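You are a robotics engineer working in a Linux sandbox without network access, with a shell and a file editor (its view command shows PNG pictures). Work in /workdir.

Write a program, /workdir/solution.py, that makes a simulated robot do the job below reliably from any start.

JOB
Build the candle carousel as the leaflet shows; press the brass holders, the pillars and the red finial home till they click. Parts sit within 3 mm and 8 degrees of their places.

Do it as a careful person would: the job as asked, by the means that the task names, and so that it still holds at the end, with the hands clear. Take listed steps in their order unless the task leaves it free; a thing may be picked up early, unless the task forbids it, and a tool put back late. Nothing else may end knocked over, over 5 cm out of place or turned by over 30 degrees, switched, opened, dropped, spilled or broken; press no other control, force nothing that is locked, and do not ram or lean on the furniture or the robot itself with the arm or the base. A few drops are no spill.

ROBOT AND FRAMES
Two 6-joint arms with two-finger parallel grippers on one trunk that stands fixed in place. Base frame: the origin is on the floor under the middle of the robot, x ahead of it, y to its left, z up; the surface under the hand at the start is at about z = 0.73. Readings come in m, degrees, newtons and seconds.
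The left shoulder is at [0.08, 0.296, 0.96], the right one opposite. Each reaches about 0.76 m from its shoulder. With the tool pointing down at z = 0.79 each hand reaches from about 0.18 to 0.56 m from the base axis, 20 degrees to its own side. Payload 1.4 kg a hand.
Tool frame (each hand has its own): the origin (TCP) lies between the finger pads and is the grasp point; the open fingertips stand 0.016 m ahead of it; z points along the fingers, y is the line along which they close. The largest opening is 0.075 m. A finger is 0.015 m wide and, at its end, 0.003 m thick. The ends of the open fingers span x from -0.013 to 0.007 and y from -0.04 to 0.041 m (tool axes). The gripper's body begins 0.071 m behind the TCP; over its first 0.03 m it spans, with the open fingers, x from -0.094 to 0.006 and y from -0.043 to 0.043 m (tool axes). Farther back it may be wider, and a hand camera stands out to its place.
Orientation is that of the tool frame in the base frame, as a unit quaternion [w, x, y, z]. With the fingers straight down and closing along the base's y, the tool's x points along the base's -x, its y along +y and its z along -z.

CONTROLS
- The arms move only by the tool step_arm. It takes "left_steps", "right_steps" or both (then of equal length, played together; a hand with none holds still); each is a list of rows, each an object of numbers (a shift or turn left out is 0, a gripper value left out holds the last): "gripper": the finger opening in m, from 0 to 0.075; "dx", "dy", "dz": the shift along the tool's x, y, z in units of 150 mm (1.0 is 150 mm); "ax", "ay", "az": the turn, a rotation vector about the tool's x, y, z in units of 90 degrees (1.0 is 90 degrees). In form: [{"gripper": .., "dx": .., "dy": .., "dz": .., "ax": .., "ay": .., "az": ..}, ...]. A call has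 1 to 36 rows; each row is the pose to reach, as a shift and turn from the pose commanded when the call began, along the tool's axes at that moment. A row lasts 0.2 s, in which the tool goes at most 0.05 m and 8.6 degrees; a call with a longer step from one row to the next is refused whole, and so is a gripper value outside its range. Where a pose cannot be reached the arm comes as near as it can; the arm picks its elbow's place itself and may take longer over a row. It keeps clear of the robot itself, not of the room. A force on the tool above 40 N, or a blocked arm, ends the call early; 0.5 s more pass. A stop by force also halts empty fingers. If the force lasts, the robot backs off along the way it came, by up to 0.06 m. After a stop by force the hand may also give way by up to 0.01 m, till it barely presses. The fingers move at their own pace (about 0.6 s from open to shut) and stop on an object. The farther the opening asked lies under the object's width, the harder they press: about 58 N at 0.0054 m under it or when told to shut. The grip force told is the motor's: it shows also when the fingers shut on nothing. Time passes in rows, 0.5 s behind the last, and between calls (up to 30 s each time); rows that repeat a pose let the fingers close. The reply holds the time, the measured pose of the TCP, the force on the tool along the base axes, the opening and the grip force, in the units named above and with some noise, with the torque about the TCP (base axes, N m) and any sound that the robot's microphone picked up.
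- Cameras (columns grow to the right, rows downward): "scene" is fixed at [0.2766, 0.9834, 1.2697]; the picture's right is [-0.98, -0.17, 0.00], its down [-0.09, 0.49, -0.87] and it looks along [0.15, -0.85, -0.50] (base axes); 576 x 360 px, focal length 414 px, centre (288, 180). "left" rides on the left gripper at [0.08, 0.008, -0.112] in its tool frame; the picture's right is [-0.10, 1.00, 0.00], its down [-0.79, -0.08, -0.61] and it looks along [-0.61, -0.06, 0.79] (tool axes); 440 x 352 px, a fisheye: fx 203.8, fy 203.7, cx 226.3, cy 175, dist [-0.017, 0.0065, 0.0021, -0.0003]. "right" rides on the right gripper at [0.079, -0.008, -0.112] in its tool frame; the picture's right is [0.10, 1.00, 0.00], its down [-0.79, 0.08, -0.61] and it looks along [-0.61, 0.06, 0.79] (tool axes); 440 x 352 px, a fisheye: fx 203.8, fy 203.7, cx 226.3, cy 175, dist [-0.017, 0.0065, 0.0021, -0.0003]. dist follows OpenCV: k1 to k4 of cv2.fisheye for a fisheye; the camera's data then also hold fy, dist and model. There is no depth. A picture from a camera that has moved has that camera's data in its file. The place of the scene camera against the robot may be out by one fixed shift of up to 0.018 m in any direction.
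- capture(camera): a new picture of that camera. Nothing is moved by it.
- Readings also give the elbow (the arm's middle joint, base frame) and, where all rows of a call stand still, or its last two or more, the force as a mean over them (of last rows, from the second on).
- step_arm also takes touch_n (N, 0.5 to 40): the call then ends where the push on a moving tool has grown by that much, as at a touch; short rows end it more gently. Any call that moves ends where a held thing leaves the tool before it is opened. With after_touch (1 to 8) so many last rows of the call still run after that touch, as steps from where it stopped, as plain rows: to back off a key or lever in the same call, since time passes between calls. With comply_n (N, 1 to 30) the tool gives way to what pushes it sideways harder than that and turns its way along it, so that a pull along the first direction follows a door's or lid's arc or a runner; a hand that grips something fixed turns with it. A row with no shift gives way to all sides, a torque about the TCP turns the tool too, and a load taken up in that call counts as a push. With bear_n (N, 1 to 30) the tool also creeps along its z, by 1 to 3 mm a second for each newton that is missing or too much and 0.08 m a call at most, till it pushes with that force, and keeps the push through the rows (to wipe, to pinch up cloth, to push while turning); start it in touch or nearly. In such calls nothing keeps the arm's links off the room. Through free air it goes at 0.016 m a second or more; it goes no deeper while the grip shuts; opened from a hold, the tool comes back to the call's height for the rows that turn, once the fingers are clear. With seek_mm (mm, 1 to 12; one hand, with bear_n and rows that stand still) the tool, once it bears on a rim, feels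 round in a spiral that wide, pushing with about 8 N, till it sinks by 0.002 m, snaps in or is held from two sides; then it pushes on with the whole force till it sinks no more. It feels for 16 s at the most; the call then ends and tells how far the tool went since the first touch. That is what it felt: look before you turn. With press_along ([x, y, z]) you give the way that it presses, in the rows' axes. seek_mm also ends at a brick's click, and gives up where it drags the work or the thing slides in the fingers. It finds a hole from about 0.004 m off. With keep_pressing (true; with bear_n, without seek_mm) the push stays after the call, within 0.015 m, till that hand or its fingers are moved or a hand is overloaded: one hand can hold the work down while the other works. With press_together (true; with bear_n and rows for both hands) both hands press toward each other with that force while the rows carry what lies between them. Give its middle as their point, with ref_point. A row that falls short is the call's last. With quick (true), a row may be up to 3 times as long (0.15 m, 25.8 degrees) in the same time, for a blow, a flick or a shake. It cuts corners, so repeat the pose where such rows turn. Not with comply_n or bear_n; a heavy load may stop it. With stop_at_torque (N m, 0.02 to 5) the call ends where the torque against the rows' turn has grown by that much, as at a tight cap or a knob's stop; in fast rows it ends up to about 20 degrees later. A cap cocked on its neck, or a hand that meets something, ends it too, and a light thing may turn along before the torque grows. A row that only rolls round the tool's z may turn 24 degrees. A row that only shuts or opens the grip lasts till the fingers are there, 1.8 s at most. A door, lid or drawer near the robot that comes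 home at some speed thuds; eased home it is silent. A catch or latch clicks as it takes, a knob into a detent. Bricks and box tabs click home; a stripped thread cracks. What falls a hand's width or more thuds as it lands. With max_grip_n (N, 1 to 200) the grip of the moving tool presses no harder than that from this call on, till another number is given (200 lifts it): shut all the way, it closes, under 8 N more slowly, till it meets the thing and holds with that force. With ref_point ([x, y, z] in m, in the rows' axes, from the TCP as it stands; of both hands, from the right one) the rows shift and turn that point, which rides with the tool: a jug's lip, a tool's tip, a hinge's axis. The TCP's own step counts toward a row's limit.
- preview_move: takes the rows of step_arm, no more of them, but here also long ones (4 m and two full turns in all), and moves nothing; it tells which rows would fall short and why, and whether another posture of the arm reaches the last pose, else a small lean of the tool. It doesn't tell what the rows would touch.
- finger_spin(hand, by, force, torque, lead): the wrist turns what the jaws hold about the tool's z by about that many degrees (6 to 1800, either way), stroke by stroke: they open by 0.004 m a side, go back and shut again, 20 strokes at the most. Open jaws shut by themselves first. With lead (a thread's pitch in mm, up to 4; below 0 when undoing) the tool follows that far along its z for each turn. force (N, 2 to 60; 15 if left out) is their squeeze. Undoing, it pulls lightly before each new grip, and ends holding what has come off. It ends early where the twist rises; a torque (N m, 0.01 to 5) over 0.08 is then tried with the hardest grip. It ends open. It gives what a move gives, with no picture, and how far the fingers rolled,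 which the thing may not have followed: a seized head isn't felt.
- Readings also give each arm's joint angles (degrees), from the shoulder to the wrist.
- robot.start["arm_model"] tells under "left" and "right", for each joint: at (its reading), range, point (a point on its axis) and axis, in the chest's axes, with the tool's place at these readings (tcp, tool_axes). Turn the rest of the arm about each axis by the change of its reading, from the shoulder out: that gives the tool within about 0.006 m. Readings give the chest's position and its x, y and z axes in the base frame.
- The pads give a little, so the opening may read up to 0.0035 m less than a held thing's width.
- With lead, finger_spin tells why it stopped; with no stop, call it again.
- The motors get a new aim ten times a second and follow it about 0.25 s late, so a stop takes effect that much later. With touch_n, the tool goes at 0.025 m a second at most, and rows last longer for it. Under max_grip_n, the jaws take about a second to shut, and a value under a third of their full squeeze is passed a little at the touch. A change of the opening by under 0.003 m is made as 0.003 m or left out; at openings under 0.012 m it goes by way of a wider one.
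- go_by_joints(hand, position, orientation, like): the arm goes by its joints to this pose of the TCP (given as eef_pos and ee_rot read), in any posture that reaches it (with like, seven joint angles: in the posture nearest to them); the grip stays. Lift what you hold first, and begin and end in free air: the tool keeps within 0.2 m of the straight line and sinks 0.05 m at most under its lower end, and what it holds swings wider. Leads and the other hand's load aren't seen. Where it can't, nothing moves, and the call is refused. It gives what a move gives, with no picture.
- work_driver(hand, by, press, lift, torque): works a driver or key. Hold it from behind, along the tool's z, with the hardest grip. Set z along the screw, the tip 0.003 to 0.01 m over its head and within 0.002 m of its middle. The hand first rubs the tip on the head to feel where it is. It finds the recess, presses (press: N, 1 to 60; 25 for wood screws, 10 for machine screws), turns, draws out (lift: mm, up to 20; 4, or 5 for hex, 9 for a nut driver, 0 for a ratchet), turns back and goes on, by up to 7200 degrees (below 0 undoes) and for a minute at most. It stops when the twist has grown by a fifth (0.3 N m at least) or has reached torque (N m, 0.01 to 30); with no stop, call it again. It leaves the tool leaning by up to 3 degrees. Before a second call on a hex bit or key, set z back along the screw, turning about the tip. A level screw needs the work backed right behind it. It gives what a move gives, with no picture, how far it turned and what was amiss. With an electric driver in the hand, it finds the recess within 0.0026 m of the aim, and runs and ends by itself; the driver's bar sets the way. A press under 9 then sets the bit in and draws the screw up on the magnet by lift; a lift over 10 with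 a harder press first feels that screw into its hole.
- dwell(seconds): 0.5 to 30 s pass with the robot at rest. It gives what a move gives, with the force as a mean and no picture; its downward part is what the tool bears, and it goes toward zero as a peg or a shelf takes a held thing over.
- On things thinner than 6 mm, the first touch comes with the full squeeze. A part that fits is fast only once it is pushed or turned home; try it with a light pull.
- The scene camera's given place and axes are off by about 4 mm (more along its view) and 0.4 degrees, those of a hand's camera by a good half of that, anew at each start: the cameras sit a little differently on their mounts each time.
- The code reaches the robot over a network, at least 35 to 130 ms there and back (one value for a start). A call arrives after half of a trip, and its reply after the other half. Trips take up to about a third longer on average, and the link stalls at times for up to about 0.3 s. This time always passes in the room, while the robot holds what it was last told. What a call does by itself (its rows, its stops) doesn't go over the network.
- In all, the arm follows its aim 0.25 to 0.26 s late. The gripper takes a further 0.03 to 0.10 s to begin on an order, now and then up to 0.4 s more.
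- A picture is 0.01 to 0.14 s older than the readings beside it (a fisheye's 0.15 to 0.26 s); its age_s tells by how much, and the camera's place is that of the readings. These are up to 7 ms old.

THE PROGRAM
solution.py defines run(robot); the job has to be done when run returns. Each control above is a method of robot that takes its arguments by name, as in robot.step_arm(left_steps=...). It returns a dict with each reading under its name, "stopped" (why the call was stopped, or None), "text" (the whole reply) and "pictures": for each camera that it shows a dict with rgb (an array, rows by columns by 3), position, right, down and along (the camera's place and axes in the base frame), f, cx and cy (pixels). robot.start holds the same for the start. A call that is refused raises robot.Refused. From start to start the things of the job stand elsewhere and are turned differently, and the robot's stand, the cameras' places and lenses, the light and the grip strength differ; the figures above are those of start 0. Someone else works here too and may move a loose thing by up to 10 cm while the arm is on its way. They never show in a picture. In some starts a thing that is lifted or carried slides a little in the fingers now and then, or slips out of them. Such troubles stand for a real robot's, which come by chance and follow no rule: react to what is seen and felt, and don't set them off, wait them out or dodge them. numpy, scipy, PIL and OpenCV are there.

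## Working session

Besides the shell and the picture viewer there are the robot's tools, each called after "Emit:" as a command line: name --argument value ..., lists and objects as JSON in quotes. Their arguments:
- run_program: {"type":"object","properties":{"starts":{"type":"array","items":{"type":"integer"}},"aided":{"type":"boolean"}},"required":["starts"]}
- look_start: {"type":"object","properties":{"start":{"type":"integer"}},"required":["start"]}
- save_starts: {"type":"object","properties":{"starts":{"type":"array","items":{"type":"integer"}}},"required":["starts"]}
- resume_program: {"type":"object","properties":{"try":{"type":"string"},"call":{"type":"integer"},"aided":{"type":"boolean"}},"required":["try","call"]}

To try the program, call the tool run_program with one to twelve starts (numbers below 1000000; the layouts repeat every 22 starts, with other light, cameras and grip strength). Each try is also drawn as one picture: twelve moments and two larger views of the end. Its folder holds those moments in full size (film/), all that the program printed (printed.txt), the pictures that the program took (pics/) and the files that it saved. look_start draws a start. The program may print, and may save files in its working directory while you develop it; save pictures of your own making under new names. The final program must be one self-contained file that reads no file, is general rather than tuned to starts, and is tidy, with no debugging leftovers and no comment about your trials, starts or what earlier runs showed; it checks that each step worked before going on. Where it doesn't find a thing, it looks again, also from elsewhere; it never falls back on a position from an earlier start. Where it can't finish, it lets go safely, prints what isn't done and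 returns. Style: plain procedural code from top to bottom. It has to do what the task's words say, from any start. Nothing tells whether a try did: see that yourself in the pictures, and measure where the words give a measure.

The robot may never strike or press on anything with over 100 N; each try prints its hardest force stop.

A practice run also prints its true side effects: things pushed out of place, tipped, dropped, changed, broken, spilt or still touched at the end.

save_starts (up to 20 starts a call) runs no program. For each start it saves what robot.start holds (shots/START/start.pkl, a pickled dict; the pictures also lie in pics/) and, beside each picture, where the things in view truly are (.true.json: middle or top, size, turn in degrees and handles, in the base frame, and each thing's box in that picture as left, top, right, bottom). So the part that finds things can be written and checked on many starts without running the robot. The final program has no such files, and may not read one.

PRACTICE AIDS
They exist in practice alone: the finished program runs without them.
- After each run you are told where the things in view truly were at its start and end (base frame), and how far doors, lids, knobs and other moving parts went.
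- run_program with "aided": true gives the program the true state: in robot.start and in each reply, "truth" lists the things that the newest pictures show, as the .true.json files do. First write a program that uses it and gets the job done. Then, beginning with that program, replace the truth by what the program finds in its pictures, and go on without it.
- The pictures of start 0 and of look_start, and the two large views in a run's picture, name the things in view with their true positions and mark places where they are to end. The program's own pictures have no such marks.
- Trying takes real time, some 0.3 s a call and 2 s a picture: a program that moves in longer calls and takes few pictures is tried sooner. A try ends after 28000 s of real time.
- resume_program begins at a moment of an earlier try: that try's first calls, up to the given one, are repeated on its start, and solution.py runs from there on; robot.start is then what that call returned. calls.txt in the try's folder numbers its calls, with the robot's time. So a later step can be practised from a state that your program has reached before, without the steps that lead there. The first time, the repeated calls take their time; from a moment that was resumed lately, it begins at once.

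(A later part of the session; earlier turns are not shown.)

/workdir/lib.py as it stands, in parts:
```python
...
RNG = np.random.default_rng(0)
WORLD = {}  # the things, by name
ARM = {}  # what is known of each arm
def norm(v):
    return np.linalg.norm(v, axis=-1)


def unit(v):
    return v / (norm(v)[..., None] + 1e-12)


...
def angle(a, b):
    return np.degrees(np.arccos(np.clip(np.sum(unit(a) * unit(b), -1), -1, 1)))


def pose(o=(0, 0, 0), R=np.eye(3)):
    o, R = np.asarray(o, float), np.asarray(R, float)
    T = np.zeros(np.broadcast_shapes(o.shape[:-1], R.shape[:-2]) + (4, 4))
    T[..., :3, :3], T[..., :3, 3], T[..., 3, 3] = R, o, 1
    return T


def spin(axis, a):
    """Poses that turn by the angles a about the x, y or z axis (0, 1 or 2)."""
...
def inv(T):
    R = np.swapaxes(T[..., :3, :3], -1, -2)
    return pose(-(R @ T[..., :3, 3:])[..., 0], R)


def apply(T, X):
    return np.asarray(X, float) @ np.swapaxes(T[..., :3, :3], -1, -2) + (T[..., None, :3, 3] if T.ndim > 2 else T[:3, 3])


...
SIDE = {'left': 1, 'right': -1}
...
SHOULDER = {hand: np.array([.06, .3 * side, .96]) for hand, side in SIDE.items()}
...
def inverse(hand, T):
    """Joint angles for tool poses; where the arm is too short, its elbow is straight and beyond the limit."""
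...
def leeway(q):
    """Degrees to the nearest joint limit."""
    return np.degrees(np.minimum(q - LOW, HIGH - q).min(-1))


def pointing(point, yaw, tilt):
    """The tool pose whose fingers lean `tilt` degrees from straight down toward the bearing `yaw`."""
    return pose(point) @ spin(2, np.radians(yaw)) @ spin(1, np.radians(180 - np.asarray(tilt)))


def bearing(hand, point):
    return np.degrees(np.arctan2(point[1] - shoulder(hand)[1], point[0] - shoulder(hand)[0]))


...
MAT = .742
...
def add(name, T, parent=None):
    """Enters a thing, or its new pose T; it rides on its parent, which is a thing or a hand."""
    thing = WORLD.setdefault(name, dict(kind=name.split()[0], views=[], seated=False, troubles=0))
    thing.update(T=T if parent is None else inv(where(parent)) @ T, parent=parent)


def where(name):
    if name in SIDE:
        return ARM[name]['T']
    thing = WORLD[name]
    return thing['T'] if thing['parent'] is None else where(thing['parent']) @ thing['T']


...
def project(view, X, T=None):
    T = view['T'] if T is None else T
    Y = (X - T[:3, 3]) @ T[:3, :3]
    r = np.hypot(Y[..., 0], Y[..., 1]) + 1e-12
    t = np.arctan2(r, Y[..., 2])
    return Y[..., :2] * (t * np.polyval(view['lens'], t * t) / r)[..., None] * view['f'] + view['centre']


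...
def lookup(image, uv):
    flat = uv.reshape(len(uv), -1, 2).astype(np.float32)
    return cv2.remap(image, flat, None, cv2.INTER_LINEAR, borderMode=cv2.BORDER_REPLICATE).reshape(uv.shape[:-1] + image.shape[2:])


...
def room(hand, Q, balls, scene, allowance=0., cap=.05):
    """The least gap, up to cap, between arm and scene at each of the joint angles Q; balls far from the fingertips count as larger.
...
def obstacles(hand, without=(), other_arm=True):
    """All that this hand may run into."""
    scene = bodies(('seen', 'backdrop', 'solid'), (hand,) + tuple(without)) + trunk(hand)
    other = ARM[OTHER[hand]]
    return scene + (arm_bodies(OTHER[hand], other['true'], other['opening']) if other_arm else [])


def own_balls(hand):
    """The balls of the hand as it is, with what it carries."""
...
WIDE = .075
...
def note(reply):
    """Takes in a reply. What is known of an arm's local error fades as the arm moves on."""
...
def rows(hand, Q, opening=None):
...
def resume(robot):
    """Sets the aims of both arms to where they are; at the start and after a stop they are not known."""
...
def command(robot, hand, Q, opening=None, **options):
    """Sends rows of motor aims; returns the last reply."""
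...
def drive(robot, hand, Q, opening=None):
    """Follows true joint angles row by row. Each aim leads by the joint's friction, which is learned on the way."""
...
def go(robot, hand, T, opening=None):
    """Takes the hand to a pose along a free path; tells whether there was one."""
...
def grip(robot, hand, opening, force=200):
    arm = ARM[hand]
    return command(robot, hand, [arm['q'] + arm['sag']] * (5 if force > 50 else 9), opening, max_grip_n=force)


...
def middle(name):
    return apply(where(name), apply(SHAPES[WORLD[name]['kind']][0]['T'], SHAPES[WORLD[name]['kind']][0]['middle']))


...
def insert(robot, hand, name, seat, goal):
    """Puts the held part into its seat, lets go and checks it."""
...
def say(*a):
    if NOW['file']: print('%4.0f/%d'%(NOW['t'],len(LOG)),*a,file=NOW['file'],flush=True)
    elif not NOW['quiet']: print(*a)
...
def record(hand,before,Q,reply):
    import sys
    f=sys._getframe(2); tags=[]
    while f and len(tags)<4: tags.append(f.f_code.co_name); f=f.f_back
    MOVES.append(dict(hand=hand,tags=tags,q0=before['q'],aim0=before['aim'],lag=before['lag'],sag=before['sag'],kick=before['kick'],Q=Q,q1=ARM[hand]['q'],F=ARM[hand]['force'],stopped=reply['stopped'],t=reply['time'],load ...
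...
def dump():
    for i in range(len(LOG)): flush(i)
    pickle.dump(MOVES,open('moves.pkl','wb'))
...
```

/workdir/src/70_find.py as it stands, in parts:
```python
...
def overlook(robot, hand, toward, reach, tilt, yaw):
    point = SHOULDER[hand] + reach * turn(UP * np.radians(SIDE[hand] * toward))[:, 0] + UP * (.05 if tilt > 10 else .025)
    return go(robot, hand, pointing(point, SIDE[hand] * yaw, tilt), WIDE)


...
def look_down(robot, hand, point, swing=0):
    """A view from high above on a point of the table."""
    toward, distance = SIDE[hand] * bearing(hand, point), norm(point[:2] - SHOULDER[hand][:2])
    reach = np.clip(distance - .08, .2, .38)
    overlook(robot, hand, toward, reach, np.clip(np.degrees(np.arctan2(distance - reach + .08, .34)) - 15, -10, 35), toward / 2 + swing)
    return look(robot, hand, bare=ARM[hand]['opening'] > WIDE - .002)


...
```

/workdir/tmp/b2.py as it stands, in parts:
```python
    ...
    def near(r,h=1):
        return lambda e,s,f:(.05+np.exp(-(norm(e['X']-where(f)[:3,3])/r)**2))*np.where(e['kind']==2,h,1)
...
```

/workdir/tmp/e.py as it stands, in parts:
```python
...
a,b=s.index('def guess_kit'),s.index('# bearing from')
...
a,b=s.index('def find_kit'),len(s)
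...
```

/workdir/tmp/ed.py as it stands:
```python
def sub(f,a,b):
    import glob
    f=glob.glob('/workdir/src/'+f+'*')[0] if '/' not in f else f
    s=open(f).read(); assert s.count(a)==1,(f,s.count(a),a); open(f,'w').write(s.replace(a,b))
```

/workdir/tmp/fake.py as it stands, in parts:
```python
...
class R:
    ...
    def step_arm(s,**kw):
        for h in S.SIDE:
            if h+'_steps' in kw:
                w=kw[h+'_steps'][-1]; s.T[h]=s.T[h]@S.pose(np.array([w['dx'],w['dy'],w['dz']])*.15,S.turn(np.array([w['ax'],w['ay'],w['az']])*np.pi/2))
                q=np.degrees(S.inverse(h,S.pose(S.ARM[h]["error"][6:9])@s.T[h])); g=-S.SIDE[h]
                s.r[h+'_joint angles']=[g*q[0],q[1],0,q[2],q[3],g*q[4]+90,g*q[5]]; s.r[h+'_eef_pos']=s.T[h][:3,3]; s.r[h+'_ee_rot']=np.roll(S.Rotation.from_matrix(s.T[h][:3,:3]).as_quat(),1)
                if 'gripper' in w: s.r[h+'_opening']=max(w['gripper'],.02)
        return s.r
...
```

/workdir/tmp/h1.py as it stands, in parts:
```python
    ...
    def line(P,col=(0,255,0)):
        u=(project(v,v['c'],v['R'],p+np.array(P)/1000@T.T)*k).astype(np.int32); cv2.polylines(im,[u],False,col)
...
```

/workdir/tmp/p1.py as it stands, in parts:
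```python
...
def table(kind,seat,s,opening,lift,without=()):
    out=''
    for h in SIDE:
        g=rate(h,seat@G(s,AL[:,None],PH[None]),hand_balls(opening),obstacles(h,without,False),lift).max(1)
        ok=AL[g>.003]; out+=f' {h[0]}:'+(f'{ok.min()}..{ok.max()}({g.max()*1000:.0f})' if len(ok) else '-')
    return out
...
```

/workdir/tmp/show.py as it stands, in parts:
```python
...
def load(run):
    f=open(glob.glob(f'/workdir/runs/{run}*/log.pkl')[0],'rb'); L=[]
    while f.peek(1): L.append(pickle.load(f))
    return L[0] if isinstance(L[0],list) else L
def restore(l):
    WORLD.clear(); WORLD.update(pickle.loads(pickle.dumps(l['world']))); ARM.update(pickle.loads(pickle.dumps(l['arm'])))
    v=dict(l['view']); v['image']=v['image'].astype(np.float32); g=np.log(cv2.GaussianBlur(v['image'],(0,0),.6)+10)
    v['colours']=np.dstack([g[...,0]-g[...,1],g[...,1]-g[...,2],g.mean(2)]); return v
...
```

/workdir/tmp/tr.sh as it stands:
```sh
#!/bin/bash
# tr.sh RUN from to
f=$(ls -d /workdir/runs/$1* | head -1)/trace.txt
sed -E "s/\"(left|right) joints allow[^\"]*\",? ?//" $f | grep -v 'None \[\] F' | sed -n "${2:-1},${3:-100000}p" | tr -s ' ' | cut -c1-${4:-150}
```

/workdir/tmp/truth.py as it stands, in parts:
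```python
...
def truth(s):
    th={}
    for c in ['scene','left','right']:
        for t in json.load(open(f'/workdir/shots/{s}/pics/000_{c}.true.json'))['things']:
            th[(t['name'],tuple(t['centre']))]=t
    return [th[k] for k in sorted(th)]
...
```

```bash
cd /workdir && tmp/tr.sh 026_start28 | grep -v -e 'vigour' -e 'look' | sed -n '/CROSSBAR/,$p' | cut -c1-130; echo ----41; tmp/tr.sh 026_start41 | grep -v -e 'vigour' -e 'look' | sed -n '/CROSSBAR/,$p' | cut -c1-130 | grep -v -e '== call' | head -70
```

```text
1561/243 CROSSBAR crossbar [ 0 0 135] cost 1.2
1561/243 plan crossbar [ 118. -240. 12.] t0 h0 cost 1.2 right lean 16/-12 at [ -0. -69. 7.]
1575/244 examine crossbar t1:0.76+0.46
1581/245 at crossbar share 0.74 cover 0.08 [ 0.1 0.1 -0.1 0.1 -0.2 -0.1] miss [-2.4 -0.7 -1.02]
1590/246 held crossbar opening 24.6 share 0.74 moved [-0.6 0.6 -0.2 1.1 -0.3 -1.2] lean 15/-11 at [ -1. -69. 7.]
1590/246 carry crossbar cost 1.0 to seat
1600/248 measure 0.74 off [ 2.3 -0.7 68.6] tilt [1.5 0.2] F [-0. -0. 1.] TT [-1.8 -1. ]
1607/250 measure 0.76 off [-3.4 -2.4 58.1] tilt [-0.9 -2.1] F [5. 4. 2.] TT [-1.9 -1. ]
1615/250 aimed [-0.2 -0.2] from 0.9
1620/250 pushed 4 N reads [ -9.8 -10.4 33.8] F [-0. -0. -0.]
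1621/252 measure 0.74 off [-1.3 3.9 35.3] tilt [ 0.6 -7.2] F [-2. -2. -2.] TT [-2.5 -2.5]
1626/252 pushed 3 N reads [ -7.8 -11.7 9.1] F [2. 2. 3.]
1627/254 measure 0.82 off [-0.5 4.2 17.9] tilt [-0.9 -1.1] F [ 0. 0. -1.] TT [-2.5 -2.7]
1634/256 measure 0.80 off [-2.6 -0.8 27.1] tilt [ 1.9 -1.5] F [-4. -2. -2.] TT [-2.5 -2.7]
1641/256 aimed [ 0.1 -0.3] from 4.4
1646/256 pushed 4 N reads [-5.5 -7.8 12.9] F [-0. 0. 8.]
1647/258 measure 0.84 off [ 0.1 0.4 14.8] tilt [ 2. -1.] F [-1. -0. -0.] TT [-2.3 -2.9]
1660/260 measure 0.82 off [-1.1 -3.1 14.2] tilt [-1.3 -0.5] F [-3. -2. 17.] TT [-1.5 -1.1]
1669/260 aimed [-1.2 -2.2] from 3.8
1674/260 pushed 4 N reads [ 0.3 -2.1 2.1] F [-2. -2. 4.]
1675/262 measure 0.72 off [ 0.3 -1.5 1.4] tilt [-2.4 -0.3] F [2. 1. 1.] TT [-0.3 -0.3]
1682/264 SEATED? crossbar click False share 0.62 off [ 0.2 -0.9 0.5] tilt [-0.4 -0.7]
1682/264 == call 1049 fan
1682/264 FAN fan [ 0 0 146] cost 0.3
1682/264 plan fan [ 87. 343. 0.] t0 h87 cost 0.3 left lean 21/0 at [-0. 0. 27.]
1700/265 examine fan t0:0.52+0.58 t0:0.52+0.58
1705/266 at fan share 0.56 cover 0.15 [-0. 0.2 -0. 0. -0.1 -0. ] miss [-2.61 1.58 -3.8 ]
1712/267 held fan opening 28.3 share 0.55 moved [ 0. -0.2 -1.3 0.6 0.1 -0.2] lean 21/0 at [ 1. -0. 27.]
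1712/267 carry fan cost 0.4 to seat
1725/269 measure 0.45 off [ 3.1 -2.8 50.7] tilt [-0.7 1.1] F [-1. -0. 1.] TT [-0.3 -0.2]
1729/271 measure 0.45 off [-0.6 0.8 42.2] tilt [-0.2 -0.3] F [ 2. -1. 0.] TT [-0.3 -0.1]
1732/271 aimed [-0.1 0.1] from 2.1
1737/271 pushed 4 N reads [ 2.4 0.7 24.6] F [-1. 0. 0.]
1738/273 measure 0.48 off [ 1.8 0.3 25.2] tilt [-2.9 -1.1] F [-1. 1. -1.] TT [-0.5 -0. ]
1745/273 pushed 3 N reads [-2.7 -0.2 -0.9] F [ 2. -1. 11.]
1746/275 measure 0.51 off [-1.1 -0.8 0.3] tilt [-1. -1.1] F [-0. -0. -2.] TT [-0.1 -0.5]
1752/277 SEATED? fan click False share 0.53 off [-0.5 -0.7 1.1] tilt [-0.2 -0.4]
1752/277 == call 1091 finial
1752/277 FINIAL finial [ 0 0 177] cost 4.5
1752/277 plan finial [-182. -322. 10.] t89 h-136 cost 4.5 left lean -105/0 at [-3. -1. 14.]
1770/278 examine finial t89:0.70+0.80 t112:0.56+0.78 t89:0.69+0.79 t1:0.40+0.60 t113:0.31+0.64
1770/278 plan finial [-181. -322. 10.] t89 h-131 cost 4.5 right lean -91/0 at [-3. -1. 15.]
1790/279 examine finial t89:0.73+0.85 t89:0.73+0.85 t116:0.42+0.68 t113:0.58+0.82 t0:0.35+0.65
1790/279 plan finial [-181. -322. 9.] t89 h-131 cost 4.6 right lean -91/0 at [-3. -1. 15.]
1794/280 examine finial t89:0.79+0.89 t89:0.78+0.89 t116:0.50+0.73 t0:0.36+0.69 t110:0.60+0.85
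1794/280 plan finial [-181. -322. 9.] t89 h-131 cost 4.6 right lean -91/0 at [-3. -1. 15.]
1797/281 examine finial t88:0.74+0.97 t89:0.75+0.98 t117:0.55+0.84 t116:0.41+0.84 t0:0.37+0.77
1797/281 plan finial [-181. -322. 9.] t89 h-131 cost 4.6 right lean -91/0 at [-3. -1. 15.]
1801/282 examine finial t88:0.76+0.97 t89:0.75+0.98 t117:0.55+0.84 t0:0.37+0.78 t116:0.39+0.85
1801/282 == call 1116 finial
1801/282 FINIAL finial [ 0 0 177] cost 4.6
1801/282 plan finial [-181. -322. 9.] t88 h-131 cost 4.6 right lean -91/0 at [-3. -1. 15.]
1808/283 examine finial t87:0.77+0.96 t89:0.77+0.96 t117:0.54+0.82 t116:0.39+0.85 t1:0.41+0.76
1808/283 plan finial [-181. -323. 8.] t87 h-131 cost 4.6 right lean -91/0 at [-3. -1. 15.]
1811/284 examine finial t87:0.77+0.95 t89:0.76+0.96 t117:0.53+0.82 t1:0.39+0.76 t116:0.41+0.85
1811/284 plan finial [-180. -322. 8.] t87 h-131 cost 4.6 right lean -91/0 at [-3. -1. 15.]
1815/285 examine finial t87:0.77+0.96 t89:0.75+0.96 t117:0.53+0.82 t115:0.43+0.84 t0:0.38+0.76
1815/285 plan finial [-180. -322. 8.] t87 h-132 cost 4.6 right lean -91/0 at [-3. -1. 15.]
1818/286 examine finial t87:0.76+0.96 t89:0.75+0.97 t117:0.55+0.83 t116:0.41+0.86 t0:0.39+0.77
1818/286 plan finial [-180. -322. 7.] t87 h-132 cost 4.6 right lean -91/0 at [-3. -1. 15.]
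1822/287 examine finial t88:0.78+0.95 t90:0.77+0.96 t117:0.53+0.81 t115:0.44+0.84 t0:0.42+0.76
1822/287 == call 1136 finial
1822/287 FINIAL finial [ 0 0 177] cost 4.5
1822/287 plan finial [-180. -322. 7.] t88 h-132 cost 4.5 left lean 105/-0 at [-3. -1. 14.]
1833/287 no way for left [ 0.26 -0.23 0.82] leeway 49 gaps [35.27 -2.29]
1833/287 plan finial [-180. -322. 7.] t88 h-132 cost 5.3 right lean -105/0 at [-3. -1. 14.]
1840/288 examine finial t88:0.81+0.94 t90:0.45+0.79 t115:0.48+0.87 t0:0.37+0.74 t115:0.37+0.75
1840/288 plan finial [-181. -322. 8.] t88 h-132 cost 5.2 right lean -105/0 at [-3. -1. 14.]
1844/289 examine finial t88:0.82+0.97 t87:0.54+0.86 t1:0.40+0.77 t115:0.26+0.71 t114:0.32+0.75
1844/289 plan finial [-181. -322. 8.] t88 h-131 cost 5.1 right lean -105/0 at [-3. -1. 14.]
1847/290 examine finial t88:0.86+0.88 t90:0.84+0.88 t0:0.52+0.70 t116:0.68+0.87 t114:0.33+0.67
1847/290 plan finial [-181. -322. 8.] t88 h-131 cost 5.2 right lean -105/0 at [-3. -1. 14.]
1851/291 examine finial t88:0.85+0.90 t90:0.84+0.90 t1:0.52+0.72 t116:0.34+0.70 t114:0.36+0.68
1851/291 == call 1154 finial
1851/291 FINIAL finial [ 0 0 177] cost 4.9
1851/291 plan finial [-181. -322. 8.] t88 h-131 cost 4.9 right lean -91/0 at [-3. -1. 15.]
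1861/292 examine finial t87:0.86+0.90 t90:0.85+0.90 t117:0.47+0.70 t1:0.43+0.73 t114:0.31+0.66
1868/293 at finial share 0.79 cover 0.68 [ 0.1 0.2 0.3 -0.2 0.1 -0.2] miss [-0.17 0.85 -1.65]
1874/294 held finial opening 18.5 share 0.82 moved [-0.6 0. -0. 0.1 0.6 -0.3] lean -90/-0 at [-4. -1. 15.]
1874/294 carry finial cost 4.3 to rest
1893/295 laid finial [-131. -92. 10.] t89 h-50
1893/296 examine finial t90:0.83+0.88 t0:0.66+0.78 t115:0.58+0.78 t90:0.31+0.63
1893/296 == call 1176 finial
1893/296 FINIAL finial [ 0 0 177] cost 2.5
1893/296 plan finial [-133. -93. 10.] t90 h-50 cost 2.5 right lean 63/-0 at [-3. 0. 16.]
1905/297 examine finial t89:0.85+0.85 t89:0.85+0.85 t114:0.28+0.65 t113:0.27+0.62 t0:0.53+0.66
1910/298 at finial share 0.82 cover 0.84 [-0.3 -0.1 0. -0.5 -0.4 -0.1] miss [-0.5 -1.92 -1.64]
1917/299 held finial opening 18.5 share 0.71 moved [-0.9 -0. -0.7 0.1 0.1 0.2] lean 62/-1 at [-3. 0. 14.]
1917/299 carry finial cost 2.4 to seat
1934/301 measure 0.61 off [ 0.3 2.5 16.2] tilt [0.3 1. ] F [ 2. 3. -0.] TT [-0.2 -0.2]
1937/303 measure 0.57 off [-0.5 1. 13.2] tilt [0.7 1.2] F [-3. -3. -0.] TT [-0.2 -0.1]
1942/303 aimed [0.3 0. ] from 3.7
1947/303 pushed 4 N reads [-1.3 1.4 0.8] F [-0. -1. 4.]
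1948/305 measure 0.59 off [-0.9 -1. 3.5] tilt [ 1.3 -1.4] F [ 1. -0. -0.] TT [-0.4 -0.4]
1953/305 !! right None ['heard: snap'] F [-0.1 -0.1 10.1]
1953/305 pushed 9 N reads [-0.1 -2.7 -3.3] F [-0. -0. 10.]
1958/307 SEATED? finial click True share 0.65 off [-0.1 -0.4 1.1] tilt [ 0.2 -0.3]
----41
 258/39 CROSSBAR crossbar [ 0 0 135] cost 3.1
 258/39 plan crossbar [ 118. -240. 12.] t0 h0 cost 3.1 right lean 8/-30 at [ -2. -69. 8.]
 275/40 examine crossbar t0:0.71+0.50
 284/41 at crossbar share 0.69 cover 0.27 [ 0. 0.1 -0.1 0.1 0.2 0.3] miss [ 3.96 -5.47 -4.74]
 291/42 held crossbar opening 25.3 share 0.62 moved [-0.1 0.2 -1.2 0.4 -0.9 -0.3] lean 8/-30 at [ -2. -70. 9.]
 291/42 carry crossbar cost 2.2 to seat
 304/44 measure 0.79 off [-0.8 -2.9 66.8] tilt [-1.5 0.5] F [-2. -1. 0.] TT [-0.1 0.1]
 308/46 measure 0.82 off [ 0.3 0.7 61.9] tilt [-0.5 1. ] F [-5. -3. -2.] TT [-0.2 0.1]
 311/46 aimed [0.3 0. ] from 4.8
 316/46 pushed 4 N reads [-10.9 -7.7 24. ] F [0. 0. 1.]
 318/48 measure 0.81 off [-5.8 -3.5 24.6] tilt [9.4 0.8] F [3. 3. 0.] TT [-2.8 -0.8]
 322/48 pushed 3 N reads [-10.7 -9.1 12.7] F [-3. -3. 2.]
 324/50 measure 0.78 off [-5.4 -4. 19.4] tilt [ 8.5 -3.7] F [ 3. 2. -0.] TT [-3.3 -0.9]
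 331/52 measure 0.76 off [-1.7 -2.1 18.4] tilt [ 3.2 -1.3] F [5. 4. 1.] TT [-2.7 -0.6]
 337/52 aimed [ 0. -0.2] from 0.8
 342/52 pushed 4 N reads [-7. -3.7 12.4] F [-5. -2. 5.]
 344/54 measure 0.77 off [ 0.2 0.1 15.5] tilt [ 6.2 -1.6] F [ 0. -1. -1.] TT [-3. -1.1]
 348/56 measure 0.77 off [-0.4 -2. 13.5] tilt [ 2.7 -0.3] F [4. 3. 0.] TT [-0.8 -1.2]
 352/56 aimed [ 0.3 -0.1] from 0.0
 357/56 pushed 4 N reads [-2.5 -1.6 -2. ] F [-3. -2. 3.]
 358/58 measure 0.71 off [-1.1 -1.2 0.6] tilt [5.1 0. ] F [ 0. -1. -1.] TT [-0.5 -0.3]
 364/60 SEATED? crossbar click False share 0.73 off [-0.8 -0.2 0.6] tilt [ 2.9 -0. ]
 364/60 FAN fan [ 0 0 146] cost 0.8
 364/60 plan fan [ 35. 271. -0.] t0 h108 cost 0.8 left lean 42/-0 at [-0. 0. 27.]
 379/61 examine fan t1:0.41+0.60 t1:0.41+0.60
 386/62 at fan share 0.45 cover 0.69 [-0.1 0. 0.2 -0.1 -0.1 0. ] miss [-0.62 -2.32 -2.17]
 394/63 held fan opening 26.4 share 0.42 moved [ 6.8 -0.2 10. -3.8 -1.7 -4.7] lean 41/-0 at [ 0. 0. 38.]
 394/63 carry fan cost 0.8 to seat
 410/65 refit 0.38
 410/65 measure 0.38 off [-1.9 2.5 44.9] tilt [ 0.5 -1.3] F [ 0. -1. 1.] TT [-0.6 -0.2]
 414/67 refit 0.39
 414/67 measure 0.39 off [-1. 1.1 40.3] tilt [-0.5 1.2] F [ 3. -2. 2.] TT [-0. -0.8]
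 420/67 aimed [-0.2 -0.1] from 0.4
 424/67 pushed 4 N reads [ 0.3 -2.6 36.4] F [-1. 1. 5.]
 426/69 refit 0.39
 426/69 measure 0.39 off [ 1.2 -3.2 40.3] tilt [-0.9 2.1] F [ 1. -1. -1.] TT [-0. -0.8]
 431/71 refit 0.39
 431/71 measure 0.39 off [-2.2 0.6 48.9] tilt [ 0.7 -0.4] F [-5. 3. -2.] TT [-0.5 -0.3]
 437/71 aimed [-0.4 -0. ] from 5.0
 442/71 pushed 4 N reads [-0.2 -1.5 37.6] F [-2. -0. 7.]
 443/73 refit 0.38
 443/73 measure 0.38 off [-0.8 1.1 40.3] tilt [ 0.4 -0.4] F [ 1. -1. 1.] TT [-0.1 -0.7]
 447/75 refit 0.39
 447/75 measure 0.39 off [ 0.3 -1.7 40.7] tilt [ 0.7 -0.7] F [ 1. 0. -1.] TT [-0.6 -0.2]
 447/75 aimed [ 0.9 -1.4] from 0.7
 454/75 pushed 4 N reads [-1.8 2.3 20.5] F [-1. 2. 1.]
 455/77 refit 0.40
 455/77 measure 0.40 off [-0.4 0.9 23. ] tilt [ 2.2 -3.4] F [ 0. 0. -1.] TT [-0.8 0. ]
 462/77 pushed 3 N reads [ 0.3 -2.2 -2.8] F [0. 0. 9.]
 463/79 measure 0.44 off [ 0.6 -1. 0.2] tilt [ 0.3 -0.4] F [ 2. -1. -0.] TT [-0. -0.4]
 469/81 SEATED? fan click False share 0.45 off [ 0.5 -0.2 0.3] tilt [0.1 0. ]
 469/81 FINIAL finial [ 0 0 177] cost 1.6
 469/81 plan finial [ -93. -367. 0.] t0 h-14 cost 1.6 right lean 49/-0 at [-1. -2. 17.]
 485/82 examine finial t1:0.52+0.18 t91:0.23+0.33 t89:0.37+0.38 t114:0.35+0.37 t90:0.66+0.39
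 485/82 plan finial [ -90. -372. 10.] t90 h125 cost inf None 
 485/82 FINIAL finial [ 0 0 177] cost 4.8
 485/82 plan finial [ -90. -372. 10.] t90 h125 cost 4.8 right lean -91/-0 at [-3. -0. 15.]
 496/83 examine finial t90:0.71+0.54 t90:0.72+0.54 t0:0.51+0.38 t116:0.43+0.41 t90:0.30+0.36
 503/84 at finial share 0.74 cover 0.43 [-0.1 0.2 -0.5 -0.2 -0.1 -0.3] miss [-0.69 0.23 -2.51]
 510/85 held finial opening 18.6 share 0.81 moved [-0.3 0.1 0.8 -0. 1.7 -0.4] lean -90/0 at [-4. 0. 15.]
 510/85 carry finial cost 4.4 to rest
 525/86 laid finial [ -42. -354. 11.] t90 h-114
 525/87 examine finial t90:0.82+0.80 t0:0.67+0.72 t116:0.55+0.72 t90:0.30+0.59
 525/87 FINIAL finial [ 0 0 177] cost 2.6
 525/87 plan finial [ -42. -354. 9.] t90 h-114 cost 2.6 right lean 63/0 at [-3. -0. 16.]
 534/88 examine finial t91:0.83+0.81 t91:0.83+0.80 t0:0.48+0.65 t90:0.27+0.60 t90:0.28+0.60
 539/89 at finial share 0.82 cover 0.86 [-0.6 0.1 0.1 -0.1 0. 0.3] miss [-0.41 2.39 -2.81]
 548/90 held finial opening 18.6 share 0.72 moved [ 0.6 0. -0. -0.1 -0.4 0.3] lean 63/-0 at [-2. 0. 17.]
 548/90 carry finial cost 1.9 to seat
 563/92 measure 0.45 off [-2.4 7.3 20.9] tilt [ 0.2 -0.2] F [-0. -0. 1.] TT [-0. -0.4]
```

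```bash
cd /workdir && cat tmp/show.py | head -30; cat tmp/truth.py; grep -h -B3 "robot's body" runs/026*/trace.txt | cut -c1-140 | head -16; for s in 22 23 25 26 32; do echo "== $s"; tmp/tr.sh 026_start$s | grep -e 'SEATED.*False' -e LOST -e 'no plan' -e MISSED | head -5; done
```

```text
"""show.py run out half zoom idx[:name] ...   crops of logged views with the model's edges; half=0 -> whole picture"""
import sys,pickle,glob; sys.path.insert(0,'/workdir')
from lib import *
def load(run):
    f=open(glob.glob(f'/workdir/runs/{run}*/log.pkl')[0],'rb'); L=[]
    while f.peek(1): L.append(pickle.load(f))
    return L[0] if isinstance(L[0],list) else L
def restore(l):
    WORLD.clear(); WORLD.update(pickle.loads(pickle.dumps(l['world']))); ARM.update(pickle.loads(pickle.dumps(l['arm'])))
    v=dict(l['view']); v['image']=v['image'].astype(np.float32); g=np.log(cv2.GaussianBlur(v['image'],(0,0),.6)+10)
    v['colours']=np.dstack([g[...,0]-g[...,1],g[...,1]-g[...,2],g.mean(2)]); return v
def paint(v,half,k,name=None,dots=True,text=''):
    im=cv2.resize(v['image'].astype(np.uint8)[...,::-1],None,fx=k,fy=k,interpolation=cv2.INTER_CUBIC)
    if dots:
        scene=bodies(VISIBLE); e=edges(v,scene,[i for i,b in enumerate(scene) if b['role']!='backdrop'],2)
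        for p in project(v,e['X']): cv2.circle(im,tuple(np.round((p+.5)*k-.5).astype(int)),int(k>3),(255,255,0),-1)
    if half:
        u=project(v,apply(where(name),SHAPES[WORLD[name]['kind']][0]['middle'])) if isinstance(name,str) else project(v,np.array(name)) if name is not None else np.array([226,150])
        im=cv2.getRectSubPix(im,(int(2*half*k),)*2,tuple((u+.5)*k))
    else: im=im[:int(235*k)]
    im=im[::-1,::-1].copy(); cv2.putText(im,text,(3,12),0,.45,(0,255,255),1); return im
def sheet(ims,cols,out='/workdir/tmp/a.png'):
    ims=list(ims)
    while len(ims)%cols and len(ims)>cols: ims.append(ims[0]*0)
    cv2.imwrite(out,np.vstack([np.hstack(ims[i:i+cols]) for i in range(0,len(ims),cols)]))
if __name__=='__main__':
    L=load(sys.argv[1])
    if len(sys.argv)==2: print([(i,l['tag']) for i,l in enumerate(L)]); sys.exit()
    cols,half,k=int(sys.argv[2]),float(sys.argv[3]),float(sys.argv[4]); ims=[]
    for a in sys.argv[5:]:
import json,glob,sys
def truth(s):
    th={}
    for c in ['scene','left','right']:
        for t in json.load(open(f'/workdir/shots/{s}/pics/000_{c}.true.json'))['things']:
            th[(t['name'],tuple(t['centre']))]=t
    return [th[k] for k in sorted(th)]
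if __name__=='__main__':
    from collections import defaultdict
    D=defaultdict(list)
    for s in range(int(sys.argv[1])):
        for t in truth(s): D[t['name']].append((s,t))
    for n in D:
        print(n, D[n][0][1]['size'], set(k for s,t in D[n] for k in t))
        last=None;line=''
        for s,t in D[n]:
            if s!=last:
                if line: print(line)
                line=f' {s:2d}:'; last=s
            line+=' (%.3f %.3f %.3f y%d t%d)'%(*t['centre'],t['yaw'],t['tilt'])
        print(line)
== 22
== 23
== 25
== 26
 607/104 no plan [-212. 200. 6.] t105 h56
 607/104 LOST holder 3 [-212. 200. 6.] t105 h56
 632/106 no plan [-208. 199. 6.] t106 h71
 632/106 LOST holder 3 [-208. 199. 6.] t106 h71
 645/108 no plan [-213. 200. 6.] t106 h57
== 32
```

```bash
cd /workdir && for s in 22 23 25 32; do echo "== $s"; tmp/tr.sh 026_start$s | grep -v -e vigour -e look -e '== call' | tail -n 22 | cut -c1-125; done; grep -h -B4 "robot's body" runs/024*/trace.txt | cut -c1-120 | head -12
```

```text
== 22
 28/0 no way for right [ 0.25 -0.32 0.98] leeway 8 gaps [11.55 -1.36]
 28/0 no way for right [ 0.27 -0.49 0.98] leeway 13 gaps [ 11.55 -136.9 ]
== 23
 insert(robot, hand, name, seat, goal[0]) if final[0] else lay_down(robot, hand, name, goal[0])
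 ~~~~~~^^^^^^^^^^^^^^^^^^^^^^^^^^^^^^^^^^
 File "solution.py", line 1779, in insert
 clicked = kind in SNAPS and press(robot, hand, name)
 ~~~~~^^^^^^^^^^^^^^^^^^^
 File "solution.py", line 1750, in press
 reply = push(robot, hand, name, 0, .003, forces, 9)
 File "solution.py", line 1704, in push
 reply = command(robot, hand, np.array(Q))
 File "solution.py", line 913, in command
 reply = note(robot.step_arm(**rows(hand, Q[:count], opening), quick=True, **options))
 ~~~~~~~~~~~~~~^^^^^^^^^^^^^^^^^^^^^^^^^^^^^^^^^^^^^^^^^^^^^^^^^^^^^^^^^
 File "solution.py", line 2011, in f
 NOW['calls']+=1; return getattr(s.r,k)(**kw)
 ~~~~~~~~~~~~~~^^^^^^
 ~~~~~~~~~~~~^^
Refused: row 1 steps farther than a row can; nothing moved

== 25
 insert(robot, hand, name, seat, goal[0]) if final[0] else lay_down(robot, hand, name, goal[0])
 ~~~~~~^^^^^^^^^^^^^^^^^^^^^^^^^^^^^^^^^^
 File "solution.py", line 1779, in insert
 clicked = kind in SNAPS and press(robot, hand, name)
 ~~~~~^^^^^^^^^^^^^^^^^^^
 File "solution.py", line 1750, in press
 reply = push(robot, hand, name, 0, .003, forces, 9)
 File "solution.py", line 1704, in push
 reply = command(robot, hand, np.array(Q))
 File "solution.py", line 913, in command
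 reply = note(robot.step_arm(**rows(hand, Q[:count], opening), quick=True, **options))
 ~~~~~~~~~~~~~~^^^^^^^^^^^^^^^^^^^^^^^^^^^^^^^^^^^^^^^^^^^^^^^^^^^^^^^^^
 File "solution.py", line 2011, in f
 NOW['calls']+=1; return getattr(s.r,k)(**kw)
 ~~~~~~~~~~~~~~^^^^^^
 ~~~~~~~~~~~~^^
Refused: row 1 steps farther than a row can; nothing moved

== 32
 insert(robot, hand, name, seat, goal[0]) if final[0] else lay_down(robot, hand, name, goal[0])
 ~~~~~~^^^^^^^^^^^^^^^^^^^^^^^^^^^^^^^^^^
 File "solution.py", line 1779, in insert
 clicked = kind in SNAPS and press(robot, hand, name)
 ~~~~~^^^^^^^^^^^^^^^^^^^
 File "solution.py", line 1750, in press
 reply = push(robot, hand, name, 0, .003, forces, 9)
 File "solution.py", line 1704, in push
 reply = command(robot, hand, np.array(Q))
 File "solution.py", line 913, in command
 reply = note(robot.step_arm(**rows(hand, Q[:count], opening), quick=True, **options))
 ~~~~~~~~~~~~~~^^^^^^^^^^^^^^^^^^^^^^^^^^^^^^^^^^^^^^^^^^^^^^^^^^^^^^^^^
 File "solution.py", line 2011, in f
 NOW['calls']+=1; return getattr(s.r,k)(**kw)
 ~~~~~~~~~~~~~~^^^^^^
 ~~~~~~~~~~~~^^
Refused: row 1 steps farther than a row can; nothing moved

 358/56   SEATED? holder 0 click True share 0.73 off [ 0.4 -0.1  0.1] tilt [0.1 1. ]
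 358/56 == call 229 holder
 358/56 HOLDER holder 3 ('base', (-61, -61, 11.5)) cost 6.1
 358/56   plan holder 3 [-206.  388.    5.] t104 h-178 cost 6.1 left lean -91/0 at [-3. -1. 24.]
 382/56    !! left None ["left hand out of reach, approached as far as the arm can: row 13 (row 13: the arm would meet t
--
 394/59    examine holder 3 t104:0.70+0.52 t105:0.46+0.41 t105:0.44+0.41
 394/59 == call 244 holder
 394/59 HOLDER holder 3 ('base', (-61, -61, 11.5)) cost 5.2
 394/59   plan holder 3 [-206.  388.    6.] t104 h-178 cost 5.2 left lean -91/-0 at [-3. -1. 24.]
 405/59    !! left None ["left hand out of reach, approached as far as the arm can: row 16 (row 16: the arm would meet t
--
```

```bash
cd /workdir && ls runs/026_start23 | grep -v state_ | tr '\n' ' '; grep -n -A6 '^def command' runs/026_start23/solution.py 2>/dev/null | cut -c1-170; for s in 23 25 32; do echo "== $s"; tmp/tr.sh 026_start$s | grep -v -e vigour -e look -e '== call' | grep -B14 Traceback | cut -c1-125; done; tail -n 2 runs/026_start23/calls.txt | cut -c1-400
```

```text
calls.txt film film.png log.pkl moves.pkl pics printed.txt solution.py trace.txt 906:def command(robot, hand, Q, opening=None, **options):
907-    """Sends rows of motor aims; returns the last reply."""
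908-    arm, Q = ARM[hand], np.clip(Q, LOW, HIGH)
909-    while True:
910-        turned = norm(rotvec((inv(forward(hand, arm['aim'])) @ forward(hand, Q[:36]))[:, :3, :3]))
911-        count = max(np.cumprod(turned < 2.3).sum(), 1)
912-        before = dict(arm)  #D
== 23
 143/21 plan holder 0 [-121. 401. 0.] t0 h-103 cost 0.9 left lean 35/0 at [-0. -2. 26.]
 160/22 examine holder 0 t1:0.67+0.66 t1:0.67+0.66 t108:0.51+0.57 t41:0.48+0.55 t104:0.48+0.52
 166/23 at holder 0 share 0.65 cover 0.65 [-0. 0.3 -0.2 0. -0.1 -0. ] miss [-0.67 -1.89 -2.31]
 175/24 held holder 0 opening 20.2 share 0.37 moved [ 6.8 -0.3 -2.2 0.7 17.2 0.6] lean 53/0 at [-1. -4. 29.]
 175/24 carry holder 0 cost 1.7 to seat
 194/26 measure 0.62 off [ 3.5 4. 21.8] tilt [-8. -4.] F [0. 0. 1.] TT 
 201/28 measure 0.67 off [-0.8 -1.2 15.4] tilt [-1.4 -0.7] F [-3. 4. 0.] TT 
 206/28 aimed [ 0. -0.1] from 5.4
 211/28 pushed 4 N reads [-0.9 0.2 4.3] F [-3. 2. 6.]
 212/30 measure 0.64 off [-0.7 0.2 6.1] tilt [-0.1 -0.2] F [ 1. -1. 0.] TT 
 216/30 pushed 9 N reads [-2.6 1.2 0.3] F [-4. 3. 12.]
 219/30 pushed 15 N reads [-3.7 4. -2.9] F [-2. 1. 17.]
 223/30 pushed 21 N reads [ -6.6 6.8 -10.4] F [-4. 2. 26.]
 226/30 pushed 27 N reads [ -7.4 8. -16.6] F [ 1. -2. 30.]
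 228/30 Traceback (most recent call last):
== 25
 37/4 plan holder 1 [-185. 145. -0.] t1 h177 cost 0.7 left lean 28/0 at [-1. -1. 27.]
 57/5 examine holder 1 t1:0.46+0.59 t0:0.47+0.59 t106:0.34+0.44 t43:0.28+0.46 t105:0.29+0.49
 63/6 at holder 1 share 0.60 cover 0.49 [ 0.1 0.1 0.1 -0.1 0. -0. ] miss [ 0.98 -1.9 -1.55]
 73/7 held holder 1 opening 20.0 share 0.80 moved [-0.4 -0.5 0.6 0.4 0.2 0. ] lean 28/-0 at [-1. -1. 28.]
 73/7 carry holder 1 cost 0.6 to seat
 90/9 measure 0.61 off [-11.6 2. 23.8] tilt [ 4.2 -1.4] F [0. 0. 1.] TT 
 94/11 measure 0.70 off [-1.8 -2.1 8.4] tilt [ 0.9 -0.7] F [ 3. -1. 1.] TT 
 102/11 aimed [ 0.9 -0.2] from -0.2
 106/11 pushed 4 N reads [-1.2 0. 2.9] F [-0. -0. 5.]
 108/13 measure 0.69 off [-1. -0.1 6.7] tilt [ 0.2 -0.5] F [-0. 0. -0.] TT 
 111/13 pushed 9 N reads [-2.7 0.4 -0.2] F [-1. 0. 10.]
 115/13 pushed 15 N reads [-4.7 0.9 -5.4] F [-0. 0. 17.]
 119/13 pushed 21 N reads [ -7.2 1.4 -13.2] F [-0. 1. 23.]
 122/13 pushed 27 N reads [ -9.9 2.2 -21.7] F [ 0. 0. 27.]
 123/13 Traceback (most recent call last):
== 32
 52/5 examine pillar 1 t1:0.72+0.32
 59/6 at pillar 1 share 0.77 cover 0.31 [ 0.1 0.2 -0.2 -0.2 0.4 0. ] miss [ 0.33 -3.63 -3.77]
 69/7 held pillar 1 opening 16.8 share 0.80 moved [ 0.6 0.4 2.3 -0.3 -0.8 0.2] lean 35/-0 at [-1. -0. 65.]
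 69/7 carry pillar 1 cost 0.9 to seat
 83/9 measure 0.72 off [ 0.2 -8.3 24.4] tilt [0.4 1.3] F [-5. -4. 0.] TT 
 87/11 measure 0.72 off [ 3.9 -3.6 17. ] tilt [-1.3 0.1] F [1. 1. 1.] TT 
 93/11 aimed [-0.6 -0.3] from 6.7
 98/11 pushed 4 N reads [-1.1 -0.9 -0. ] F [-1. -1. 5.]
 99/13 measure 0.70 off [-0.2 -0.4 2. ] tilt [ 0.5 -0.5] F [-1. -0. -1.] TT 
 103/13 pushed 9 N reads [-2.8 -1. -2.9] F [-2. -2. 11.]
 107/13 pushed 15 N reads [-5. -1.4 -5.7] F [-1. -1. 20.]
 108/13 !! right None ['heard: snap'] F [-1.6 -0.2 1.9]
 110/13 pushed 21 N reads [ -8.5 -6.1 -16.1] F [-4. -3. 25.]
 114/13 pushed 27 N reads [-10.6 -6.6 -18.2] F [-1. -1. 32.]
 115/13 Traceback (most recent call last):
143 226.5 s step_arm
144 227.6 s step_arm
```

```bash
cd /workdir/tmp && cat > c1.py <<'EOF'
"""collect close views of loose holders with their true tilt -> cases.pkl"""
from show import *; from truth import truth; import re,os
cases=[]
for d in sorted(glob.glob('/workdir/runs/02[2-6]*')):
    if not os.path.exists(d+'/log.pkl'): continue
    run=d.split('/')[-1]; s=int(run.split('start')[1])%22; L=load(run)
    if 'arm' not in L[0] or 'kit' not in L[-1]['world']: continue
    T=truth(s); b=np.array([t for t in T if t['name']=='carousel base'][0]['centre']); H=[(np.array(t['centre'])-[b[0],b[1],MAT],t['tilt']) for t in T if 'holder' in t['name']]
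    gone=set(); n=0; per={}
    for i,l in enumerate(L):
        v=restore(l)
        for name,t in WORLD.items():
            if t['kind']!='holder': continue
            if t['parent']: gone.add(name)
            if name in gone or any(x['parent']==v['hand'] for x in WORLD.values()): continue
            m=middle(name); k=apply(inv(where('kit')),m); near=[h for h in H if norm(h[0][:2]-k[:2])<.014]
            dist=norm(m-v['T'][:3,3])
            if near and .15<dist<.24 and lookup(cv2.erode(v['mask'],np.ones((21,21))),project(v,m[None]))[0] and per.get(name,0)<2:
                per[name]=per.get(name,0)+1; cases.append(dict(run=run,i=i,name=name,tilt=near[0][1],centre=near[0][0],l=l,old=[x for x in L[:4] if 'kit' in x['world']])); n+=1
    print(run,n,end='; ')
pickle.dump(cases,open('cases.pkl','wb')); print(len(cases),[c['tilt'] for c in cases])
EOF
python c1.py
```

```text
022_start6 6; 024_start2 6; 024_start6 6; 024_start7 6; 026_start23 6; 026_start24 2; 026_start25 3; 026_start26 3; 026_start28 6; 026_start29 2; 026_start30 0; 026_start31 0; 026_start32 0; 026_start35 2; 026_start41 0; 48 [0, 0, 0, 0, 0, 0, 0, 0, 0, 0, 105, 105, 0, 0, 0, 0, 0, 0, 0, 0, 0, 0, 106, 106, 0, 0, 0, 0, 0, 0, 0, 0, 0, 0, 0, 0, 0, 107, 0, 0, 0, 0, 0, 0, 0, 0, 0, 0]
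```

```bash
cd /workdir && cp -r src tmp/src_ctx6
cat > tmp/e1.py <<'EOF'
import sys; sys.path.insert(0,'/workdir/tmp')
from ed import sub
# ---- sounds, refusals, slips
sub('10',"ARM = {}  # what is known of each arm\n","ARM = {}  # what is known of each arm\nSOUNDS = []  # what the microphone picked up\n")
sub('50','''fades as the arm moves on."""
''','''fades as the arm moves on."""
    SOUNDS.extend(line for line in reply['text'].splitlines() if line.startswith('heard'))
''')
sub('50','''    """Sends rows of motor aims; returns the last reply."""''','''    """Sends rows of motor aims; tells whether all of them ran."""''')
sub('50','''        reply = note(robot.step_arm(**rows(hand, Q[:count], opening), quick=True, **options))
        record(hand, before, Q[:count], reply)  #D
''','''        try:
            reply = note(robot.step_arm(**rows(hand, Q[:count], opening), quick=True, **options))
        except robot.Refused as refusal:
            say('   REFUSED', refusal)  #D
            return False
        record(hand, before, Q[:count], reply)  #D
''')
sub('50','''            resume(robot)
            return dict(reply, stopped=reply['stopped'] or 'out of reach')
        if not len(Q):
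            return reply
''','''            resume(robot)
            if 'left the tool' in reply['text'] and opening is None:
                grip(robot, hand, 0)
            return False
        if not len(Q):
            return True
''')
sub('50','''    reply = command(robot, hand, Q + way * arm['lag'] + arm['sag'], opening)
    if not reply['stopped']:
        short = np.clip(Q[-1] - arm['q'], -.015, .015) * (np.abs(way[-2:].sum(0)) == 2)
        arm['lag'] = np.clip(arm['lag'] + .2 * short * way[-1], 0, .06)
        arm['sag'] = arm['sag'] + .2 * short
    return reply
''','''    if not command(robot, hand, Q + way * arm['lag'] + arm['sag'], opening):
        return False
    short = np.clip(Q[-1] - arm['q'], -.015, .015) * (np.abs(way[-2:].sum(0)) == 2)
    arm['lag'] = np.clip(arm['lag'] + .2 * short * way[-1], 0, .06)
    arm['sag'] = arm['sag'] + .2 * short
    return True
''')
sub('50',"return not drive(robot, hand, Q, opening)['stopped']","return drive(robot, hand, Q, opening)")
sub('50','''    reply = command(robot, hand, [rest, rest + pulse, rest + np.where(small, dq, lead)])''','''    command(robot, hand, [rest, rest + pulse, rest + np.where(small, dq, lead)])''')
sub('50',''', -.008, .008)
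    return reply
''',''', -.008, .008)
''')
sub('20',"views=[], seated=False, troubles=0))","views=[], tried=[], seat=None, seated=False))")
sub('80',"WORLD[name].get('tried', ())","WORLD[name]['tried']")
# ---- observer square to the working camera, in plan
sub('60',"(.15 + norm(np.cross(sight, across)) ** 2)","(.15 + np.cross(sight, unit(across * [1, 1, 0]))[:, 2] ** 2)")
# ---- overhead views from reachable poses
sub('70','''def look_down(robot, hand, point, swing=0):
    """A view from high above on a point of the table."""
    toward, distance = SIDE[hand] * bearing(hand, point), norm(point[:2] - SHOULDER[hand][:2])
    reach = np.clip(distance - .08, .2, .38)
    overlook(robot, hand, toward, reach, np.clip(np.degrees(np.arctan2(distance - reach + .08, .34)) - 15, -10, 35), toward / 2 + swing)
    return look''','''def look_down(robot, hand, point, swing=0, n=3000):
    """A view from high above on a point of the table."""
    toward, point = bearing(hand, point), np.r_[point[:2], MAT]
    yaw = toward / 2 + SIDE[hand] * swing + RNG.uniform(-40, 40, n)
    places = apply(pose(SHOULDER[hand]) @ spin(2, np.radians(toward + RNG.uniform(-35, 35, n))), RNG.uniform((.16, 0, .025), (.42, 0, .05), (n, 1, 3)))
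    T = pointing(places[:, 0], yaw, RNG.uniform(-20, 40, n))
    seen, Q = apply(inv(T @ ARM[hand]['mount']), point[None])[:, 0], inverse(hand, T)
    cost = (angle(seen, np.array([0, -.25, 1])) / 12) ** 2 + norm(seen) / .03 + ((yaw - toward / 2 - SIDE[hand] * swing) / 25) ** 2
    good = np.nonzero(leeway(Q) > 5)[0]
    good = good[np.argsort(cost[good])][:300]
    for i in good[room(hand, Q[good], own_balls(hand), obstacles(hand)) > .025][:4]:
        if go(robot, hand, T[i], WIDE):
            break
    return look''')
EOF
python tmp/e1.py && grep -n "\['stopped'\]\|reply" src/8* src/9* src/7*
```

```text
src/85_handle.py:224:    reply = command(robot, hand, np.array(Q))
src/85_handle.py:227:    return reply
src/85_handle.py:270:        reply = push(robot, hand, name, 0, .003, forces, 9)
src/85_handle.py:271:        if 'snap' in reply['text'] or 'click' in reply['text']:
src/85_handle.py:273:        if reply['stopped'] or not holding(hand, name):
```

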